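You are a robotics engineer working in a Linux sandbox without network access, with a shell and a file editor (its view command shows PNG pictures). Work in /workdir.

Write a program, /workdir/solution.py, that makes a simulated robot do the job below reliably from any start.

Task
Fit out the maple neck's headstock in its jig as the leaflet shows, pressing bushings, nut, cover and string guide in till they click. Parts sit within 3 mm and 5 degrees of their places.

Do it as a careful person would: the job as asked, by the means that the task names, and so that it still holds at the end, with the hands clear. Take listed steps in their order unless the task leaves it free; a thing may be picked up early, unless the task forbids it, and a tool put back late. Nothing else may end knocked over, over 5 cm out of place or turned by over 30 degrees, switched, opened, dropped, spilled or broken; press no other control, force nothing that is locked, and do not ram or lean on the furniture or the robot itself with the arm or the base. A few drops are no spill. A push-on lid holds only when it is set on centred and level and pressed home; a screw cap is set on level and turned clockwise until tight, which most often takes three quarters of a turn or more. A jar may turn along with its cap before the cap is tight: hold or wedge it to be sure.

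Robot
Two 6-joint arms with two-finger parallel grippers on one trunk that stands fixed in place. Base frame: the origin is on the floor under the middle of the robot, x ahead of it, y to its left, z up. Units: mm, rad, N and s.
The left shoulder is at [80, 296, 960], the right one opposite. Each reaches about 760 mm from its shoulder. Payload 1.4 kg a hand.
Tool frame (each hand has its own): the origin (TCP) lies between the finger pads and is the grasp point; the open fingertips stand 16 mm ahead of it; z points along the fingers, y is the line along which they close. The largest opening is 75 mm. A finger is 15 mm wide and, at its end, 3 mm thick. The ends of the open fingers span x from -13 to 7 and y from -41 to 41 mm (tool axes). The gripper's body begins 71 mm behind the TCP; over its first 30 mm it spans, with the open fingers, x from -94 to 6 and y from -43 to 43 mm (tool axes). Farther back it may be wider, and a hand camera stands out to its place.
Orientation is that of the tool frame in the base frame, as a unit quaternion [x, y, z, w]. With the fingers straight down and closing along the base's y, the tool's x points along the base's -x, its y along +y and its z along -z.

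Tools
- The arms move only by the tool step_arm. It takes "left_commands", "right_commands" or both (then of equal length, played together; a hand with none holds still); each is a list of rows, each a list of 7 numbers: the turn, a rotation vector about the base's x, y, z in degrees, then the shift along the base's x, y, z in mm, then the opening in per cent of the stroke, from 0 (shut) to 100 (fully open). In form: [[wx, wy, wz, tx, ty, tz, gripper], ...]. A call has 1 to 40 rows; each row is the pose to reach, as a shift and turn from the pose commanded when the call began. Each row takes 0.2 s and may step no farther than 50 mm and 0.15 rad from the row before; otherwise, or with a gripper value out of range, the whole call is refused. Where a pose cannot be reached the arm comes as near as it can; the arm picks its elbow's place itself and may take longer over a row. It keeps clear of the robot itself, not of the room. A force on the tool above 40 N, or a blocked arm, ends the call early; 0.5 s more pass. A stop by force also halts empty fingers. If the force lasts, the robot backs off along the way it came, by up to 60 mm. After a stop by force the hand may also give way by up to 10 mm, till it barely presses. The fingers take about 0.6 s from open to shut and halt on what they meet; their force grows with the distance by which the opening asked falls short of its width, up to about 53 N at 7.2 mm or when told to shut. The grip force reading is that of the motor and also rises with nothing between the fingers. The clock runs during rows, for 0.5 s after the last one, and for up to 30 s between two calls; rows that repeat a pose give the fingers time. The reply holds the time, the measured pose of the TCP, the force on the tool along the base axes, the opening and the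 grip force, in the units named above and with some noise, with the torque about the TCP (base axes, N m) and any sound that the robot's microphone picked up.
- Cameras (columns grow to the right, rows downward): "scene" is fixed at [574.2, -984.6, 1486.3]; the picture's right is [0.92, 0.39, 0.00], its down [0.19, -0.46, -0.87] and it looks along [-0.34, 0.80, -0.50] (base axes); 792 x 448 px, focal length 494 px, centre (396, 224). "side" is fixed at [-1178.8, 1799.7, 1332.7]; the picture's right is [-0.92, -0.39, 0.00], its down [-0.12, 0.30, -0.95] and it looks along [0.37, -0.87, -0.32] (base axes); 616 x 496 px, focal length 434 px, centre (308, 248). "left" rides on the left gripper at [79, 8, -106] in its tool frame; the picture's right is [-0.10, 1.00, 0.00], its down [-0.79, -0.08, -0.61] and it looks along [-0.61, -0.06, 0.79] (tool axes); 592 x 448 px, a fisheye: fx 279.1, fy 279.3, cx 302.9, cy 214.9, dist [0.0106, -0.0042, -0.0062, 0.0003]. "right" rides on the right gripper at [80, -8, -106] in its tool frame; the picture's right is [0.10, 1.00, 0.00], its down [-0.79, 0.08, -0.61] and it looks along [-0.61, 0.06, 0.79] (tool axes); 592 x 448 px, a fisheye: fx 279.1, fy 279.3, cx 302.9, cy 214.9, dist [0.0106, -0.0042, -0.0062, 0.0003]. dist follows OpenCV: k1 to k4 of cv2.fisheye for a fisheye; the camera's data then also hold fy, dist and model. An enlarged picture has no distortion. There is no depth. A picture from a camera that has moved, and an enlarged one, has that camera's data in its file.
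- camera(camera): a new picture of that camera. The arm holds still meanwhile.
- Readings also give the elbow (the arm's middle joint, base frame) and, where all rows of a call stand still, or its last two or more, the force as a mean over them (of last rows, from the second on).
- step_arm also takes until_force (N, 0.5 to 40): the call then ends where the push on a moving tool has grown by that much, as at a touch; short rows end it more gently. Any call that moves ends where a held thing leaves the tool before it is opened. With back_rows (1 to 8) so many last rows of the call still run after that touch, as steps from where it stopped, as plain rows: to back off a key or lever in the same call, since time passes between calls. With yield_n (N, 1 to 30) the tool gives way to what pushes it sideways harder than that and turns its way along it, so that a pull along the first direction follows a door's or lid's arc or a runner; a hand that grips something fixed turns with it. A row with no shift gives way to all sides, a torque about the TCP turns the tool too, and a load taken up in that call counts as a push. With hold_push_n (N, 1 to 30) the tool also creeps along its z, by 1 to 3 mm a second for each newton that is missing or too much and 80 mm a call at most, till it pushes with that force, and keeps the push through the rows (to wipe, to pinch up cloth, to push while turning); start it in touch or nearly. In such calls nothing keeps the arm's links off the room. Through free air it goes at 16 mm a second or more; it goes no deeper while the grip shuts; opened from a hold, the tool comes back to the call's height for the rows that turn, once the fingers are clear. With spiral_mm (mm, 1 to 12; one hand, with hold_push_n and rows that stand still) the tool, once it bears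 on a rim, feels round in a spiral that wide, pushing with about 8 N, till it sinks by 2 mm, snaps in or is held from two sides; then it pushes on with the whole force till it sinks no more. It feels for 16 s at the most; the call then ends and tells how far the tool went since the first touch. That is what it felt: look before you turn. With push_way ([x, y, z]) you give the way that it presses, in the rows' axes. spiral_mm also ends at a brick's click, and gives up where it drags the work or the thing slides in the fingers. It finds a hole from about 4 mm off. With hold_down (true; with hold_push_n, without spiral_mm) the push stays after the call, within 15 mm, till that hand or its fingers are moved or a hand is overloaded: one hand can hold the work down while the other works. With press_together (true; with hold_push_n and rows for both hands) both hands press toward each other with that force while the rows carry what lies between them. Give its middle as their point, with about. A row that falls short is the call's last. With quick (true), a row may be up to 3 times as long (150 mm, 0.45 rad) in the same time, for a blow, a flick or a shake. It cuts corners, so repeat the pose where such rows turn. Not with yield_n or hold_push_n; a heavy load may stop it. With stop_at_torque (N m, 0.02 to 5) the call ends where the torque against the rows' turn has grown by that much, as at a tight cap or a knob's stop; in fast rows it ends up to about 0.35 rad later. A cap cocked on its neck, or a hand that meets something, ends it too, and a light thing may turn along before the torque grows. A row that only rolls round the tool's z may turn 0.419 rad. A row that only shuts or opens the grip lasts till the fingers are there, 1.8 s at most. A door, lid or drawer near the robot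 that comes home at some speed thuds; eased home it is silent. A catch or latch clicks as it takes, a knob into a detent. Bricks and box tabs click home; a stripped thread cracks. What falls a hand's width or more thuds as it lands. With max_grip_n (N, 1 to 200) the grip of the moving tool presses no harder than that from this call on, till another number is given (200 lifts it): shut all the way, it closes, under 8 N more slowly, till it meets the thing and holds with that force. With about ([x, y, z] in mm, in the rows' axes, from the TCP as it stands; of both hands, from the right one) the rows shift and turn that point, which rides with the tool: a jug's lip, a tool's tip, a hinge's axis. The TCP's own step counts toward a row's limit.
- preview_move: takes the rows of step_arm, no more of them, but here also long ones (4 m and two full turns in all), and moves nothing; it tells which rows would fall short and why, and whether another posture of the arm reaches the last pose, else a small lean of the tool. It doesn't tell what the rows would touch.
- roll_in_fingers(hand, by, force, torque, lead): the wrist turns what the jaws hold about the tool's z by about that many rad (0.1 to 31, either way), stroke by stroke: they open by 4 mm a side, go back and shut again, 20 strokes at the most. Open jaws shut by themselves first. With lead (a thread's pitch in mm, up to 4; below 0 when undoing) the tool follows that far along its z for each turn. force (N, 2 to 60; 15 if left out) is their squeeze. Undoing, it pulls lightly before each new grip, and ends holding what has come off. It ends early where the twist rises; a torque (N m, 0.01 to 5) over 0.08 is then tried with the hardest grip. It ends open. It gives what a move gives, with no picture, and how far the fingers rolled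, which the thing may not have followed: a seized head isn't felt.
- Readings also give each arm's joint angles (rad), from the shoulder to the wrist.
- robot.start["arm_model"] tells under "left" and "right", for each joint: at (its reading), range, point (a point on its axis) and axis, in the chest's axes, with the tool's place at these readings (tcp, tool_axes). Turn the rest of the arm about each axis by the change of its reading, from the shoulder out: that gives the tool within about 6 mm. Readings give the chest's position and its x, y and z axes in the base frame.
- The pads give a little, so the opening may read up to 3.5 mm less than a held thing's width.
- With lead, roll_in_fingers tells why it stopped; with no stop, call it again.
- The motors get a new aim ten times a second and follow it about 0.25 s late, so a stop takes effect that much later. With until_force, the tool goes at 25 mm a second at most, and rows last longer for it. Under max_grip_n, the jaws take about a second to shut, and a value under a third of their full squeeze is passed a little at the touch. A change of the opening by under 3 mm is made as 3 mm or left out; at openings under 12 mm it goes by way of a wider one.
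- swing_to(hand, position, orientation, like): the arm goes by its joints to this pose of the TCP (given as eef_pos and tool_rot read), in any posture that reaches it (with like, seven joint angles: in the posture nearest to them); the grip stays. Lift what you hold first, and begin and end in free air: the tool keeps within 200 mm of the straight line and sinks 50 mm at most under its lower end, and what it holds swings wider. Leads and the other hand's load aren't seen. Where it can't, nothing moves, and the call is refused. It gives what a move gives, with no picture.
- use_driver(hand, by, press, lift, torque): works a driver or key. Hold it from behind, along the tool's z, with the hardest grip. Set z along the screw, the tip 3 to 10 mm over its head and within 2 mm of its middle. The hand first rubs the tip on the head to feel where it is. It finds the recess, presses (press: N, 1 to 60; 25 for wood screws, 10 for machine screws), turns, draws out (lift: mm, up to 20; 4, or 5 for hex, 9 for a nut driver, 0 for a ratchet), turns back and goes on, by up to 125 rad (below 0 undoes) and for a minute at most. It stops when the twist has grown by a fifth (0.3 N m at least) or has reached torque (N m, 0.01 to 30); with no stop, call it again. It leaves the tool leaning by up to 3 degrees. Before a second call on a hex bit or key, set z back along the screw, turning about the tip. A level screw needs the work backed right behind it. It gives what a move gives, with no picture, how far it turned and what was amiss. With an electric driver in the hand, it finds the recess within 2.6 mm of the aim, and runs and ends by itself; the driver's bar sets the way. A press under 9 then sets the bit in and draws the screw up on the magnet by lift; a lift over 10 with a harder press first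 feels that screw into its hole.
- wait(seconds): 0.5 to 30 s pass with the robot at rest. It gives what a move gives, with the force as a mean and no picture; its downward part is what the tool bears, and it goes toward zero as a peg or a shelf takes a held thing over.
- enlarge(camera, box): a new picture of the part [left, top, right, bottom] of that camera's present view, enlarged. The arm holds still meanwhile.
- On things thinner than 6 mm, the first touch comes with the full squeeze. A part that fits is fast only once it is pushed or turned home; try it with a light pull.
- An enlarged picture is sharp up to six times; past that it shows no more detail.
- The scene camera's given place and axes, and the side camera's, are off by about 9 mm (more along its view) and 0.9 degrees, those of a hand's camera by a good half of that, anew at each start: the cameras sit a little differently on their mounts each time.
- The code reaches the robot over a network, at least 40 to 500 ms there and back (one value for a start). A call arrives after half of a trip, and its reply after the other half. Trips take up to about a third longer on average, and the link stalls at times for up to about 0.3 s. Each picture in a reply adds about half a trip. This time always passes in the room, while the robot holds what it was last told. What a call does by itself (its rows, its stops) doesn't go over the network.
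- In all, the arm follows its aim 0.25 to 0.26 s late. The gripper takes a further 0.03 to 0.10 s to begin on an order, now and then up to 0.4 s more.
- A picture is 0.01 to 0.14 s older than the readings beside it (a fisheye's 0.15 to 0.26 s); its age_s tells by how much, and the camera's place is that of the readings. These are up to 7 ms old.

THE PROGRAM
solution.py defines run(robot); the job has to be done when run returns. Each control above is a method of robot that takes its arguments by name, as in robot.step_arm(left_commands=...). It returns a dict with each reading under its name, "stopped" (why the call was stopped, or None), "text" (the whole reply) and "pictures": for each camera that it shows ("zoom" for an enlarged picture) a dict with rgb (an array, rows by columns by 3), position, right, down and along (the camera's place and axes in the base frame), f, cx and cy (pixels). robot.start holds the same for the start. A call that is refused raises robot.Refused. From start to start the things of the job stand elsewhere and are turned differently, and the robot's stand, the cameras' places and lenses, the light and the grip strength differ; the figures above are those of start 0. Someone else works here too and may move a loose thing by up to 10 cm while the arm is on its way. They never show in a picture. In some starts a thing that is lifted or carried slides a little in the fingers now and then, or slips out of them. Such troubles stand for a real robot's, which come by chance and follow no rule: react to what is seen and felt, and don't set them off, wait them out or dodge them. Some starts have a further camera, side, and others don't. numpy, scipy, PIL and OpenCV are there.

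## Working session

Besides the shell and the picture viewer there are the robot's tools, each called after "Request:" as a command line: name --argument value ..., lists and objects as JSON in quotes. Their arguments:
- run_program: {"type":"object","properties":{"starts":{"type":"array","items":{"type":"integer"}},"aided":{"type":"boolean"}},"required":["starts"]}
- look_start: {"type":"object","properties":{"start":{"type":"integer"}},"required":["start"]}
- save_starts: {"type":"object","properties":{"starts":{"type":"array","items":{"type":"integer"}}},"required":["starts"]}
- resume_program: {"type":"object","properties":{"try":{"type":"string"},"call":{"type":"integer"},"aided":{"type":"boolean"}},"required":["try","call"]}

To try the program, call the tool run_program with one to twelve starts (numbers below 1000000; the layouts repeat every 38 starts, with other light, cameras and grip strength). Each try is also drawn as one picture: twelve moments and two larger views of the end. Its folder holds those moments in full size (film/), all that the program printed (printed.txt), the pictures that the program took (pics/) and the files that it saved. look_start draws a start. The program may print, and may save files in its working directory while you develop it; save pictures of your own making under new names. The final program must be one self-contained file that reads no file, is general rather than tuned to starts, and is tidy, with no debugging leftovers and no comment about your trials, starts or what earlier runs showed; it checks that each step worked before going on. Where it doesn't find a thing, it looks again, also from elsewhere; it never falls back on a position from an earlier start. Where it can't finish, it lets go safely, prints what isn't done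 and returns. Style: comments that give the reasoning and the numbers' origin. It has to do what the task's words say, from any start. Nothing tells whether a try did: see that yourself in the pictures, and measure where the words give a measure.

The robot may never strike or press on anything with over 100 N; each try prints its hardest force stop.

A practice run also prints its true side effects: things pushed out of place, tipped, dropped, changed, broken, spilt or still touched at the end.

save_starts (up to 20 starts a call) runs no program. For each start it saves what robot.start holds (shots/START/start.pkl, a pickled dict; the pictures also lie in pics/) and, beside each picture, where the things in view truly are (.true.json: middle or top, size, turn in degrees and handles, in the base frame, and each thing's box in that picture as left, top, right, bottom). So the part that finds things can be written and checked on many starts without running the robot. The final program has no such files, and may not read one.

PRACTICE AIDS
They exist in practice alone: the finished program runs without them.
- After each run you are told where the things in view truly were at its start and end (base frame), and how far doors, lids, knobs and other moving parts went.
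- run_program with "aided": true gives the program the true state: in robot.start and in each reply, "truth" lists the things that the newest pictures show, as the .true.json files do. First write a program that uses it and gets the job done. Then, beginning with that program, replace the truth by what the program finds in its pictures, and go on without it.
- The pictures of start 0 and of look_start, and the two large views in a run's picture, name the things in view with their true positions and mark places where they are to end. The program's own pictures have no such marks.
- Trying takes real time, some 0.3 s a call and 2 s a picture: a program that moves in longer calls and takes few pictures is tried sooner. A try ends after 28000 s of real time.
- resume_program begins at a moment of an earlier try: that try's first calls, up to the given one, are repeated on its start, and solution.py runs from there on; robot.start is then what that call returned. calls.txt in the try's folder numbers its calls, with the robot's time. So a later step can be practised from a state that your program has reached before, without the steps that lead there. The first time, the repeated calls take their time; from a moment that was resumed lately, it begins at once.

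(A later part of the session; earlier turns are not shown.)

```bash
cd /workdir; wc -l dev/src/*.py; cat dev/mk.sh; ls dev | head -100; cat dev/src/f_job.py
```

```text
   105 dev/src/a_geom.py
   172 dev/src/b_shapes.py
   202 dev/src/c_vision.py
   376 dev/src/d_arm.py
   410 dev/src/e_world.py
   231 dev/src/f_job.py
   361 dev/src/g_hands.py
   271 dev/src/h_neck.py
    94 dev/src/i_run.py
  2222 total
#!/bin/sh
# dev build: sources + optional experiment + logging
cd /workdir; cat dev/src/*.py $@ dev/log.py > solution.py; python3 -c "import ast;ast.parse(open('solution.py').read())"; python3 -m pyflakes solution.py 2>/dev/null
a1.py
aimerr.py
align.pkl
arm1.py
arm2.py
arm3.py
base.py
ck.json
e1.py
e2.py
ed.py
err.py
err2.py
index.py
kin.py
layouts.py
lib.py
log.py
m2.py
m3.py
meas.py
mis.py
mk.sh
mont.py
ortho.py
q.py
rows.pkl
sfm.py
sfm1.pkl
sfm2.pkl
sfm2.py
sfm3.pkl
sfm3.py
src
src_old1
src_old2
src_old3
src_old4
src_old5
src_old6
src_old7
src_old8
stat.py
t.py
t2.py
t3.py
t5.py
t6.py
t7.py
t8.py
t9.py
tab.py
tilts.py
x1.py
x10.py
x11.py
x2.py
x3.py
x4.py
x40.py
x5.py
x6.py
x7.py
x8.py
x9.py
xdrop.py
xres.py

# --------------------------------------------------------------------------- finding things

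class Eyes:
    """Calibrates the arms and keeps the picture of the bench up to date."""

    # Views (tilt, yaw, distance) that differ enough to tell an arm's errors apart.
    ROUND = ((25, -40, 90), (0, 50, 80), (30, 0, 70), (15, 80, 80), (10, -80, 80))

    def __init__(self, robot):
        self.calibration, self.bench = Calibration(), Bench()
        self.arms = self.right, self.left = [Arm(robot, side, self.calibration) for side in ('right', 'left')]
        self.right.partner, self.left.partner = self.left, self.right
        self.busy = []  # the arms that are out over the bench

    @staticmethod
    def rest_pose(arm):
        return hand_at((300, np.sign(arm.pivots[0, 1]) * 400, 950))

    def park(self, keep=None):
        for arm in self.busy:
            if arm is not keep:
                arm.travel(self.rest_pose(arm), CRUISE + 18)
        self.busy = [keep] if keep else []

    def go(self, arm, goal, hang=18.0):
        """Take the hand to a pose, over everything on the bench; `hang` mm hang below its TCP."""
        self.park(arm)
        arm.travel(goal, CRUISE + hang)

    def find(self, arm, shape, guess, point, reach, swing):
        """Make a landmark of the shape, whose `point` is within about `reach` mm of where `guess` puts it."""
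        for aside in ((0, 0), (0, 90), (-60, -90), (80, 0), (60, 180), (60, -180)):
            T = shift(*aside) @ guess
            self.go(arm, vantage(arm, carry(T, point), 200, 10))
            view = self.bench.mask(hide_fingers(arm.look(), 8))
            T, _ = search(shape, view, turned(T, carry(T, point), np.arange(-swing, swing + 1, 1.5)), reach, 2.0)
            place = carry(T, point)
            try:
                self.go(arm, vantage(arm, place, 150))
            except Failure:
                continue
            view = self.bench.mask(hide_fingers(arm.look(around(place, 120)), 8))
            fit = locate(shape, view, T, place, 40, 6, range(-24, 25, 8))
            print('find', s6(fit.T), fit.support, fit.count)  # DEV
            if fit.support > 0.68 and fit.count > 100:
                landmark = Landmark(self.calibration, shape, fit.T)
                landmark.sighted(view, fit)
                return landmark
        raise Failure('a thing that the job needs is not to be found')

    def sight(self, arm, landmark, point, tilt, yaw, back, shape=None, doubt=15):
        """Improve the calibration by one more view of a landmark, which may seem `doubt` mm off."""
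        place = carry(landmark.T, point)
        self.go(arm, vantage(arm, place, back, tilt, yaw))
        view = self.bench.mask(hide_fingers(arm.look(around(place, 65 + doubt)), 8))
        fit = locate(shape or landmark.shape, view, landmark.T, place, doubt, 3 if doubt < 30 else 6,
                     (0,) if doubt < 30 else range(-24, 25, 8))
        good = fit.support > 0.68 and fit.count > 60
        off = carry(fit.T, point) - place  # DEV
        chi = landmark.sighted(view, fit) if good else -1
        print('sight', arm.side, point, tilt, yaw, off, '%.2f %d chi %.1f' % (fit.support, fit.count, chi))  # DEV
        return good and chi < 10

    def study_neck(self, arm, places):
        """Sight the neck from all round, at these places along it. False if it has gone from its place."""
        missed = 0
        for view, y in zip(itertools.cycle(self.ROUND), places):
            seen = self.sight(arm, self.bench.neck, (0, y, HEADSTOCK if y < NUT_END else FRETBOARD), *view)
            missed = 0 if seen else missed + 1
            if missed == 2:
                return False
        return True

    def find_neck(self, guess, swing):
        for _ in range(3):
            self.bench.neck = self.find(self.right, NECK, guess, (0, 20, HEADSTOCK), 220, swing)
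            if self.study_neck(self.right, (20, 20, 80, 100, 20, 260)):
                return
            guess, swing = self.bench.neck.T, 30
        raise Failure('the neck is not made out')

    def calibrate(self):
        bench, right, left = self.bench, self.right, self.left
        for arm in self.arms:
            arm.swing(arm.angles(self.rest_pose(arm)))
        # The headstock lies in front of the right arm, the jig some 200 mm behind it.
        self.find_neck(shift(350, -250, BENCH), 12)
        bench.jig = self.find(right, JIG, shift(*carry(bench.neck.T, (200, 0, 0))), (0, 0, PLATE), 180, 6)
        for view in ((35, -35, 80), (30, 40, 80), (30, 0, 50), (10, 0, 70)):
            self.sight(right, bench.jig, (0, 0, PLATE), *view)
        self.sight_fingers(right, (-130, 0, 0))
        for _ in range(3):
            if (any(self.sight(left, bench.neck, (0, y, FRETBOARD), 5, 0, 150, doubt=45) for y in (500, 460))
                    and self.study_neck(left, (500, 480, 430, 400, 480, 260))):
                break
            self.find_neck(bench.neck.T, 30)
        else:
            raise Failure("the left camera does not make out the neck")
        self.sight_fingers(left, (-160, 400, 0))
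        for view in ((15, 0, 90), (30, -30, 80)):
            self.sight(left, bench.jig, (0, 538, 42), *view, shape=CRADLE)
        bench.rack = Landmark(self.calibration, RACK, bench.jig.T @ RACK_BY_JIG)
        if not any([self.sight(left, bench.rack, (0, y, RACK_TOP), 5, 0, 110, doubt=6) for y in (210, -55)]):
            bench.rack = self.find(left, RACK, bench.rack.T, (0, 80, RACK_TOP), 120, 6)

    def sight_fingers(self, arm, place):
        """Sight the fingertips against the bench, near a place given in the jig's frame."""
        for step in range(5):
            self.go(arm, hand_at(raised(self.bench.jig.T @ shift(*place), 130)[:3, 3] + (-25 * step, 30 * step, 0), 5))
            fit = arm.sight_fingers()
            print('fingers', s6(fit.T), fit.support)  # DEV
            if fit.support > 0.6:
                return
        raise Failure(f'the {arm.side} camera does not make out its fingers')

    def examine(self, arm, part, T, reach):
        """Look for the part within `reach` mm of pose T. If it is there, it gets its new pose."""
        kind, place = part.kind, carry(T, part.kind.middle)
        return self.read(self.bench.mask(arm.look(around(place, kind.radius + reach)), part), part, T, reach)

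    def read(self, view, part, T, reach):
        kind = part.kind
        floor = min(self.bench.ground(carry(T, kind.middle)), part.shape.bottom(T) + kind.entry + 1)
        fit = recognise(kind, view, turned(T, T[:3, 3], kind.yaws(T, 10)), reach, floor + 0.7)
        print('   see', part.kind.name, s6(fit.T), '%.2f %d' % (fit.support, fit.count))  # DEV
        if fit.support > 0.6 and fit.count > 40:
            part.T = fit.T
            return True
        return False

    def visit(self, arm, part, T, reach):
        """Like `examine`, from a good vantage."""
        self.go(arm, vantage(arm, carry(T, part.kind.middle), 70))
        return self.examine(arm, part, T, reach)

    def nearer_arm(self, place):
        return min(self.arms, key=lambda arm: norm(place - arm.pivots[0]))

    def glance(self, arm, kind, points=None):
        """A view in which to search for a kind. Between two frets, the fretboard looks like the cover."""
        view = self.bench.mask(arm.look(points))
        if kind is COVERS:
            view.cover(NECK, self.bench.neck.T)
        return view

    def lost(self, kind):
        return [part for part in self.bench.all_of(kind) if part.T is None]

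    def inspect(self, arm, part, place):
        """Look closely at a doubtful find from two sides. A part shows at one pose in both views; a pattern doesn't."""
        kind, views, pairs = part.kind, [], []
        for yaw in (-45, 45):
            self.go(arm, vantage(arm, place, 80, 5, yaw))
            views.append(self.glance(arm, kind, around(place, kind.radius + 14)))
        for view, other in itertools.permutations(views):
            for fit in guesses(self.bench, kind, view, place, 14, kind.rests)[:3]:
                pairs.append((fit, recognise(kind, other, [fit.T], 3, kind.shape.bottom(fit.T) + 0.7)))
        for pair in sorted(pairs, key=lambda pair: -pair[0].merit - pair[1].merit)[:1]:
            print('   inspect', kind.name, s6(pair[0].T), s6(pair[1].T), 'lean %.0f' % lean_of(pair[0].T), '%.2f %.2f' % (pair[0].support, pair[1].support))  # DEV
            if min(fit.support for fit in pair) > 0.55 and sum(fit.support for fit in pair) > 1.3:
                part.T = pair[0].T

    def scan(self, arm, centre, kind, duds, tiles):
        """From high up, zoom in on the `tiles` and on each spot near `centre` that has the kind's colour.

        `duds` are the places that have been tried in vain.
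        """
        bench, hints = self.bench, []
        self.go(arm, vantage(arm, centre, 220))
        places = spots(self.glance(arm, kind), centre + (0, 0, 12), 240, kind.tone, kind.size)[:10]
        print('scan', arm.side, centre, len(places))  # DEV
        for count, place in enumerate([*tiles, *places]):
            known = any(norm(part.T[:2, 3] - place[:2]) < 22 for part in bench.parts if part.T is not None)
            if len(self.lost(kind)) <= sum(hint.support > 0.85 for hint in hints):
                break
            if count >= len(tiles) and (known or sum(norm(dud - place) < 15 for dud in duds) > 1):
                continue
            view = self.glance(arm, kind, around(place, kind.radius + 20))
            fits = guesses(bench, kind, view, place, 20, kind.rests[:1])
            if fits and fits[0].support > 0.75 and fits[0].T[2, 3] < BENCH + 2 and kind in (HEADS, BUSHINGS):
                self.lost(kind)[0].T = fits[0].T  # standing on the bare bench, these can't be mistaken
                print('   see', kind.name, s6(fits[0].T), '%.2f %d' % (fits[0].support, fits[0].count))  # DEV
                continue
            fits += guesses(bench, kind, view, place, 20, kind.rests[1:])
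            hints += sorted((fit for fit in fits if fit.support > 0.5), key=lambda fit: -fit.merit)[:1]
            print('   hint', place, [(carry(f.T, kind.middle).round().tolist(), round(lean_of(f.T)), round(float(f.support), 2)) for f in sorted(fits, key=lambda f: -f.merit)[:2]])  # DEV
            duds.append(place)
        tried = []
        for hint in sorted(hints, key=lambda hint: -hint.support):
            place = carry(hint.T, kind.middle)
            if self.lost(kind) and len(tried) < 4 and all(norm(place - other) > 10 for other in tried):
                tried.append(place)
                with contextlib.suppress(Failure):  # it may be out of reach
                    self.inspect(arm, self.lost(kind)[0], place)

    def hunt(self, kind, near, closely=False):
        """Search the bench for the lost parts of a kind, beginning near a place and in the strip before the jig.

        Gold hardly stands out on maple, so the first 55 mm round that place can be searched closely, tile by tile.
        """
        strips = [carry(self.bench.jig.T, [(x, y, 0) for y in (-60, 140, 340, 540)]) for x in (-100, -210, 10)]
        tiles = np.vstack([near, ring(*near, 35, 6)])[:7 * closely]
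        tiles[:, 2] = self.bench.ground(tiles) + 6
        duds = []
        for centre in [near, *(centre for strip in strips for centre in strip[np.argsort(norm(strip - near))])]:
            if self.lost(kind):
                self.scan(self.nearer_arm(centre), np.r_[centre[:2], BENCH], kind, duds, tiles)
                tiles = []

    def seek(self, kind):
        """Look for the parts of a kind that have just got lost."""
        for part in self.lost(kind):
            if part.last is not None:
                for T in part.homes[::-1]:
                    if part.T is None and norm((part.last - T[:3, 3])[:2]) < 60:
                        self.visit(self.nearer_arm(part.last), part, T, 8)
                self.hunt(kind, part.last, closely=True)
                part.last = None

    def survey(self):
        """Find all the parts: those of the rack at their places there, the machine heads on the bench."""
        bench, left = self.bench, self.left
        places = [(NUTS, -78, RACK_TOP), (GUIDES, -42, 4), (COVERS, 0, 8)] + [(BUSHINGS, y, RACK_TOP) for _, y in PINS]
        for first in range(0, len(places), 3):
            self.go(left, vantage(left, carry(bench.rack.T, (0, places[first + 1][1], RACK_TOP)), 90))
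            for kind, y, z in places[first:first + 3]:
                self.examine(left, self.lost(kind)[0], bench.rack.T @ shift(0, y, z), 18)
        self.hunt(HEADS, carry(bench.jig.T, (-100, 40, 0)))
        for kind, y, _ in places[:4]:
            self.hunt(kind, carry(bench.rack.T, (0, y, 0)))
```

```bash
cd /workdir; cat dev/src/g_hands.py
```

```text
# --------------------------------------------------------------------------- handling

class Hands(Eyes):
    """Picks parts up, puts them down and fits them."""

    def pick(self, part, move):
        """Take a part. False if it lies otherwise than was thought, so that the grip must be chosen anew."""
        kind, thought, arm = part.kind, part.T, move.arm
        arm.opening = move.width + move.spare
        rise = carry(thought, part.shape.points)[:, 2].max() - carry(thought @ move.grasp, hand_points(0))[:, 2].min()
        above = overlook(arm, thought @ move.grasp, thought[:3, 3], rise + 25)
        self.go(arm, above)
        if not self.examine(arm, part, thought, 10):
            if not self.visit(arm, part, thought, 10):
                part.lose(thought[:3, 3])
                raise Failure(f'the {kind.name} is no longer where it was')
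            self.go(arm, above)
        moved = gap(thought, part.T)
        if norm(moved[:3]) > 5 or norm(moved[3:]) > 0.1:
            return False
        goal, point = part.T @ move.grasp, np.array([0, 0, 11])  # between the pads' ends
        arm.move(raised(goal, rise + 3), 12)
        arm.part, part.homes = part, [part.T]
        part.lose(part.T[:3, 3])  # till it is let go of in good order
        arm.land(goal, point, (1.4, 1.9 if kind is HEADS else 1.2))
        miss = carry(inv(arm.tool()) @ goal, point) - point
        arm.grip(0)
        print('   grip', miss, arm.width)  # DEV
        if not -2.2 < arm.width - move.width < 1.0:  # the pads give by about 1.2 mm
            raise Failure(f'the {kind.name} is not well in the fingers')
        arm.held = shift(miss[0], 0, miss[2]) @ inv(move.grasp)  # closing has centred it between the fingers
        arm.pinched = arm.width
        arm.move(raised(arm.tool(), 14), 4)
        return True

    @staticmethod
    def check_hold(arm):
        if abs(arm.width - arm.pinched) > 2:
            raise Failure(f'the {arm.part.kind.name} has slipped')

    def carry_to(self, arm, goal):
        tools = np.array([arm.tool(), goal @ inv(arm.held)])
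        self.go(arm, tools[1], max(18, *tools[:, 2, 3] - arm.part.shape.bottom(tools @ arm.held)))
        self.check_hold(arm)

    def regard(self, arm):
        """See how the part sits in the fingers. Gives the view, and whether that has shown it."""
        kind = arm.part.kind
        view = self.bench.mask(arm.look(around(carry(arm.tool() @ arm.held, (0, 0, 0)), 48)))
        T, pinched = view.tool @ arm.held, shift(z=kind.height)
        roll = 0.001 if kind.round else 0.05

        def fit_from(start, spread):
            fit = Fit(kind.shape, [view], start, spread, 2.5, frame=start @ pinched)
            fit = Fit(kind.shape, [view], fit.T, spread, 1.0, frame=fit.T @ pinched)
            # An outline that is 0.1 mm off would put the part 1 mm nearer or farther. So, along
            # the line of sight, it is put where it is likeliest without the picture.
            place = (fit.T @ pinched)[:3, 3]
            ray = place - view.T[:3, 3]
            weighed = ray / np.square(spread[:3])
            fit.T = shift(*ray * (weighed @ ((start @ pinched)[:3, 3] - place)) / (weighed @ ray)) @ fit.T
            return fit

        # The grip is known to 0.7 mm, unless the part has slid down since; so a slide has to fit clearly better.
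        kept = fit_from(T, (0.7, 0.7, 0.7, 0.06, 0.06, roll))
        print('   held', s6(inv(T @ pinched) @ kept.T @ pinched), '%.2f %d' % (kept.support, kept.count))  # DEV
        slid = [fit_from(raised(T, -drop), (0.6, 0.6, 3, 0.12, 0.12, 2 * roll)) for drop in (0, 3, 6, 9)]
        fit = max([kept] + slid, key=lambda other: other.support + 0.1 * (other is kept))
        print('   SLID', s6(inv(T @ pinched) @ fit.T @ pinched), '%.2f %d' % (fit.support, fit.count)) if fit is not kept else None  # DEV
        if fit.support > 0.5:
            arm.held = inv(view.tool) @ fit.T
        return view, fit.support > 0.4

    @staticmethod
    def let_go(arm, T=None):
        """Open the fingers round a part, which is then at T (None: to be looked for), and back off upward."""
        part = arm.part
        part.last = carry(arm.tool(), (0, 0, 11))
        arm.ease()
        arm.grip(max(arm.width + 11, part.kind.opening))
        arm.held, arm.part, part.T = None, None, T
        arm.move(raised(arm.tool(), part.kind.top - part.kind.tips + 25), 8)

    def set_down(self, arm, goal):
        self.carry_to(arm, raised(goal, 15))
        _, shown = self.regard(arm)
        arm.push(raised(goal, 3) @ inv(arm.held), (0, 0, 0), arm.held[:3, 3])
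        arm.push(goal @ inv(arm.held), 2 * DOWN, arm.held[:3, 3], 3)
        stands = shown and lean_of(goal) < 1 and arm.part.kind is not GUIDES
        self.let_go(arm, shift(*(arm.tool() @ arm.held - goal)[:2, 3]) @ goal if stands else None)

    def put_away(self, arm):
        """After a mishap: free the hand, laying what it still holds on the bench."""
        if arm.held is None or arm.width < 1:
            return self.let_go(arm)
        arm.pinched = arm.width
        arm.move(raised(arm.tool(), 25), 5)
        T, spots = arm.tool() @ arm.held, self.bench.free_spots()
        T = np.eye(4) if lean_of(T) < 25 else shift(*-T[:2, 3], -arm.part.shape.bottom(T)) @ T
        goals = np.array([shift(*spot) @ spin(z=yaw) @ T for spot in spots for yaw in YAWS])
        cost = awkwardness(self.bench, arm, arm.part, raised(goals, 3) @ inv(arm.held), BENCH)
        self.set_down(arm, goals[(cost + norm(goals[:, :3, 3] - arm.tool()[:3, 3]) / 500).argmin()])

    def aim(self, arm, kind, base, seat):
        """From one picture: the held part's place in the fingers, its seat, and where it must enter."""
        view, shown = self.regard(arm)
        if not shown:
            raise Failure(f'the {kind.name} has turned in the fingers')
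        view.cover(kind.shape, view.tool @ arm.held)
        fit = Fit(base.shape, [view], base.T, (1.5, 1.5, 0.6, 0.004, 0.004, 0.005), 3.0)
        print('   base', s6(inv(base.T) @ fit.T), '%.2f %d' % (fit.support, fit.count))  # DEV
        seen = fit.T if fit.support > 0.5 else base.T
        goal = seen @ seat
        if kind is not BUSHINGS:
            return goal, goal
        head = min(self.bench.all_of(HEADS), key=lambda head: norm((head.T - goal)[:3, 3]))
        view.uncover()
        self.bench.mask(view, head).cover(kind.shape, view.tool @ arm.held)
        post = seen @ inv(base.T) @ head.T
        fit = Fit(POST, [view], post, (0.7, 0.7, 0.1, 0.002, 0.002, 0.001), 1.5, seen[2, 3] + HEADSTOCK + 0.5)
        print('   post', s6(inv(post) @ fit.T)[:3], '%.2f %d' % (fit.support, fit.count))  # DEV
        tip = carry(fit.T if fit.support > 0.6 and fit.count > 30 else post, (0, 0, HEADS.top))
        return goal, shift(*(tip - goal[:3, 3])[:2]) @ goal

    @staticmethod
    def height_over(arm, goal):
        return (inv(goal) @ arm.tool() @ arm.held)[2, 3]

    @staticmethod
    def enter(arm, kind, goal, foot):
        """Bring a peg into its hole as one does by feel: tipped, so that `foot`, a point of its edge, is lowest.

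        That point dips into the hole from some mm off and is slid against the hole's wall, which
        lines the peg up. Then the peg is set upright and sinks. A bushing goes onto its post the
        same way, with the edge of its bore. The forces (N) are just enough to move the parts,
        which slide easily, past the joints' friction.
        """
        point, way = carry(arm.held, foot), goal[:3, :3] @ kind.ways(foot)[1]

        def tool(inside, depth, tip):
            return goal @ kind.tipped(foot, inside, depth, tip) @ inv(arm.held)

        def tell(name):  # DEV
            T = inv(goal) @ arm.tool() @ arm.held  # DEV
            print('   %-6s' % name, carry(T, foot) - foot - (0, 0, kind.over), s6(T)[3:])  # DEV

        arm.land(tool(kind.inside, -2, kind.tip), point, (kind.inside / 2, 1.5))
        tell('land')  # DEV
        gap_left = (carry(arm.tool(), point) - carry(tool(0, 1, 0), point))[2]
        arm.push(raised(arm.tool(), -gap_left), 1.2 * DOWN, point, 3)
        tell('touch')  # DEV
        arm.push(tool(0, 2, kind.tip), 2 * DOWN + 1.6 * way, point)
        tell('slide')  # DEV
        arm.push(tool(0, 3, 0), 3 * DOWN + 1.1 * way, point, 5)
        tell('right')  # DEV
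        arm.push(tool(0, 5, 0), 4 * DOWN, point, 3)
        tell('sink')  # DEV

    def thread(self, arm, goal):
        """Bring a bushing down its post and into the hole, pushing the post to the hole's middle if need be."""
        point, entry = arm.held[:3, 3], BUSHINGS.entry
        arm.push(raised(goal, entry - 2) @ inv(arm.held), 2.5 * DOWN, point, 5)
        for way in ring(0, 0, 0, 1, 5)[[0, 2, 4, 1, 3]]:
            print('   thread', s6(inv(goal) @ arm.tool() @ arm.held))  # DEV
            if self.height_over(arm, goal) < entry - 2.5:
                break
            arm.push(raised(goal, entry - 3) @ inv(arm.held), 3 * DOWN + 2 * way, point, 3)
        arm.push(goal @ inv(arm.held), 5 * DOWN, point, 3)
        print('   thread', s6(inv(goal) @ arm.tool() @ arm.held))  # DEV
        return self.height_over(arm, goal) < entry - 2

    def insert(self, arm, part, base, seat):
        """Put the held part into its seat, which is given in the base's frame, and let go of it."""
        kind = part.kind
        costs = entry_costs(self.bench, arm, part, base.T @ seat, inv(arm.held)[None])[:, 0]
        feet = [kind.feet[k] for k in np.argsort(costs) if costs[k] <= costs.min() + 1]
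        bias = 0.0
        # The aim is least sure along the line of sight, so later tries land nearer to the camera or farther from it.
        for foot, beyond in zip(itertools.cycle(feet), (0, 0, 1.8, -1.8, 0, 3, -3)):
            self.carry_to(arm, raised(base.T @ seat, kind.over + 13))
            goal, start = self.aim(arm, kind, base, seat)
            sight = unit((goal - arm.camera())[:3, 3] * (1, 1, 0))
            self.enter(arm, kind, start @ shift(bias) if kind is NUTS else shift(*beyond * sight) @ start, foot)
            self.check_hold(arm)
            off = (inv(goal) @ arm.tool() @ arm.held)[:3, 3]
            if kind.over - off[2] < kind.sunk:
                # It rests on the rim, which tells its height in the fingers. The arm gives by 1 mm under this push.
                arm.held = arm.held @ shift(z=0.7 * np.clip(kind.over - off[2] - 1, -2, 2))
            elif kind is NUTS and abs(off[0]) > 1.3:  # its slot is open at both ends
                bias = np.clip(bias - off[0] / 2, -4, 4)
            elif norm(off[:2]) < 5 and (kind is not BUSHINGS or self.thread(arm, goal)):  # farther out, it is beside its post
                return self.let_go(arm, arm.tool() @ arm.held)
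            arm.move(raised(arm.tool(), kind.over + 6 - self.height_over(arm, goal)), 4)
        raise Failure(f'the {kind.name} does not go in')

    @staticmethod
    def stands_in(part, seat):
        off = gap(seat, part.T)
        return norm(off[:2]) < 2.3 and lean_of(part.T) < 10 and (part.kind.round or abs(off[5]) < 0.2)

    def check_standing(self, arm, part, base, seat):
        """See that a part stands upright in its hole, about 2 mm proud, as it must before it is pressed."""
        votes = []  # One view can be fooled: by a glint, or by a part that stands higher up and nearer.
        for yaw in (-35, 35, 0):
            self.go(arm, vantage(arm, seat[:3, 3], 70, 5, yaw))
            view = self.lined_up(arm, base, (inv(base.T) @ seat)[:3, 3], 48)
            view.uncover()
            votes.append(self.read(self.bench.mask(view, part), part, raised(seat, 2), 8) and self.stands_in(part, seat))
            if sum(votes) == 2:
                return
        raise Failure(f'the {part.kind.name} does not stand in its hole')

    def press(self, arm, part, base, seat):
        """With the fingertips, press a part that stands in its hole, harder and harder till it clicks."""
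        kind, (end, back, front) = part.kind, FINGER[0][:3]
        top = raised(seat, kind.top + 2)  # it stands out by about 2 mm
        tools = raised(top, -kind.tips) @ kind.grasps
        # The wrist is the softest joint, so the fingers stand as upright as the reach allows.
        cost = awkwardness(self.bench, arm, part, tools, top[2, 3]) + kind.barred + (TILTS[:, None] / 25) ** 2
        cost += 0.3 * norm(gap(arm.tool(), tools)[..., 3:])
        tool = tools[np.unravel_index(cost.argmin(), cost.shape)]
        point = np.array([(back + front) / 2 - np.clip(tool[2, 0] / 0.15, -1, 1) * 4.5, 0, end])  # their lower end
        arm.opening = kind.opening
        self.go(arm, raised(tool, 26))
        view = self.lined_up(arm, base, (inv(base.T) @ seat)[:3, 3], 48)
        goal = inv(view.error) @ shift(*top[:3, 3] - carry(tool, point)) @ tool
        arm.grip(kind.opening if kind.press else 0)
        arm.land(raised(goal, 4), point, (1.0, 1.8))
        arm.grip(kind.press)
        arm.push(raised(arm.tool(), goal[2, 3] - arm.tool()[2, 3]), 2 * DOWN, point, 3)
        touch, way = arm.tool(), DOWN + 0.1 * unit((top[:3, 3] - arm.pivots[0]) * (1, 1, 0))  # slanting eases the joints
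        # Push fits take up to 30 N. Far out, the joints trail so much from 20 N on that the robot
        # takes the arm for blocked. Its stop comes a moment late, so the push rises at full speed.
        for force in (9, 14, 19, 25, 30):
            off = carry(arm.tool(), point) - carry(goal, point)
            if arm.clicked or norm(off[:2]) > 7 or -off[2] > 6 + force / 4:  # farther, the tips have slid off
                break
            with contextlib.suppress(Stopped):
                arm.push(raised(arm.tool(), -1.5), force * way, point, 1)
            print('   press', force, carry(arm.tool(), point) - carry(goal, point), arm.clicked, 'tilt %.0f' % lean_of(tool @ spin(y=180)))  # DEV
        arm.push(touch, DOWN, point, 3)
        arm.move(raised(goal, 28), 8)
        arm.grip(kind.opening)

    def lined_up(self, arm, base, point, size):
        """A view of a point of the base, its pose corrected by how the base itself shows in it."""
        view = self.bench.mask(arm.look(around(carry(base.T, point), size)))
        fit = Fit(base.shape, [view], base.T, (2, 2, 0.5, 0.003, 0.003, 0.005), 3.0)
        if fit.support < 0.6:
            fit = max(fit, locate(base.shape, view, base.T, carry(base.T, point), 12, 0), key=lambda other: other.support)
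        print('   line', s6(inv(base.T) @ fit.T), '%.2f %d' % (fit.support, fit.count))  # DEV
        view.error = base.T @ inv(fit.T) if fit.support > 0.5 else np.eye(4)
        view.T, view.tool = view.error @ view.T, view.error @ view.tool
        return view

    def views_of(self, base, point):
        """Two views from different sides, which together tell heights."""
        views = []
        for yaw in (-35, 35):
            self.go(self.right, vantage(self.right, carry(base.T, point), 80, 10, yaw))
            views.append(self.lined_up(self.right, base, point, 80))
        return views

    def is_seated(self, views, part, seat, within=2.0):
        """Whether the views show the part `within` so many mm and 4 degrees of its seat. If so, it gets that pose."""
        kind = part.kind
        for view in views:
            view.uncover()
            self.bench.mask(view, part)
        spread = (0.7, 0.7, 0.3 * len(views) ** 2, 0.015, 0.015, 0.001 if kind.round else 0.03)
        fit = Fit(kind.shape, views, seat, spread, 1.5, seat[2, 3] + kind.entry + 0.7)
        off = six_of(inv(seat) @ fit.T)
        print('   seated', kind.name, s6(inv(seat) @ fit.T), '%.2f %d' % (fit.support, fit.count))  # DEV
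        if fit.support > 0.55 and norm(off[:2]) < 2 and abs(off[2]) < within and norm(off[3:]) < 0.07:
            part.T = seat @ shift(*off[:2])
            return True
        return False

    def make_fast(self, arm, part, base, seat):
        """Press a part that stands in its seat home, if it is of that kind, and check that it is there."""
        kind, point = part.kind, (inv(base.T) @ seat)[:3, 3]
        for _ in range(4):
            if kind.press is not None and not arm.clicked:
                self.check_standing(arm, part, base, seat)
                with contextlib.suppress(Stopped):
                    self.press(arm, part, base, seat)
        part.T = seat
        seen = self.is_seated([self.lined_up(arm, base, point, 48)], part, seat)
        if not (seen if kind.press is None else arm.clicked):
            if not self.is_seated(self.views_of(base, point), part, seat, 2.0 if kind.press is None else 0.6):
                raise Failure(f'the {kind.name} is not home')

    def plan(self, kind, seat):
        """The part of the kind that is handiest for a seat, and its next move."""
        bench = self.bench
        for again in (False, True):
            loose = bench.loose(kind)
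            there = [part for part in loose if norm((part.T - seat)[:2, 3]) < 25]  # one in the way comes first
            costs = seat_costs(bench, self.right, there[0] if there else Thing(kind.shape, kind=kind), seat)
            moves = {part: next_move(bench, self.arms, part, seat, costs) for part in there or loose}
            if any(move.cost < np.inf for move in moves.values()):
                return min(moves.items(), key=lambda item: item[1].cost)
            if again:
                raise Hopeless(f'no {kind.name} is to be found where the hands can take it')
            for part in moves:  # they may lie otherwise than was thought
                part.lose(part.T[:3, 3])
            self.seek(kind)
            self.hunt(kind, seat[:3, 3])

    def secure(self, part, base, seat):
        """Bring a part home that is in the right hand, or that stands in its seat already."""
        arm, goal = self.right, base.T @ seat
        arm.clicked = False
        part.homes.append(raised(goal, 0 if part.kind.press is None else 2))
        try:
            if arm.part:
                self.insert(arm, part, base, seat)
            self.make_fast(arm, part, base, goal)
        except Failure:
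            if not arm.clicked:
                part.lose(goal[:3, 3])
                raise
            if arm.part:  # what has clicked is fast: pulling at it would lift the neck
                self.let_go(arm)
            part.T = goal
        part.seat = seat

    def carry_out(self, part, move, base):
        """Make a move. True if that has fitted the part."""
        print('move', part.kind.name, s6(part.T), 'cost %.2f' % move.cost, move.arm.side, s6(move.goal), move.last, 'tilt %.0f lean %.0f' % (lean_of(move.grasp @ spin(y=180)), lean_of(part.T)))  # DEV
        if not self.pick(part, move):
            return False
        if move.last:
            self.secure(part, base, inv(base.T) @ move.goal)
        else:
            self.set_down(move.arm, move.goal)
        return move.last

    def install(self, kind, base, seat):
        """Fit one part of the kind, whatever befalls it on the way."""
        mishap = f'the {kind.name} does not lie still'
        self.bench.whim = 0
        for attempt in range(12):
            try:
                for arm in self.arms:
                    if arm.part:
                        self.put_away(arm)
                self.seek(kind)
                for part in self.bench.loose(kind):
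                    # One that only needs pressing is left in its hole, unless pressing keeps failing.
                    if kind.press is not None and attempt % 3 < 2 and self.stands_in(part, base.T @ seat):
                        return self.secure(part, base, seat)
                if self.carry_out(*self.plan(kind, base.T @ seat), base):
                    return
            except Hopeless:
                raise
            except Failure as failure:
                mishap, self.bench.whim = str(failure), min(2, self.bench.whim + 0.5)
                print('MISHAP', mishap)  # DEV
        raise Failure(mishap)
```

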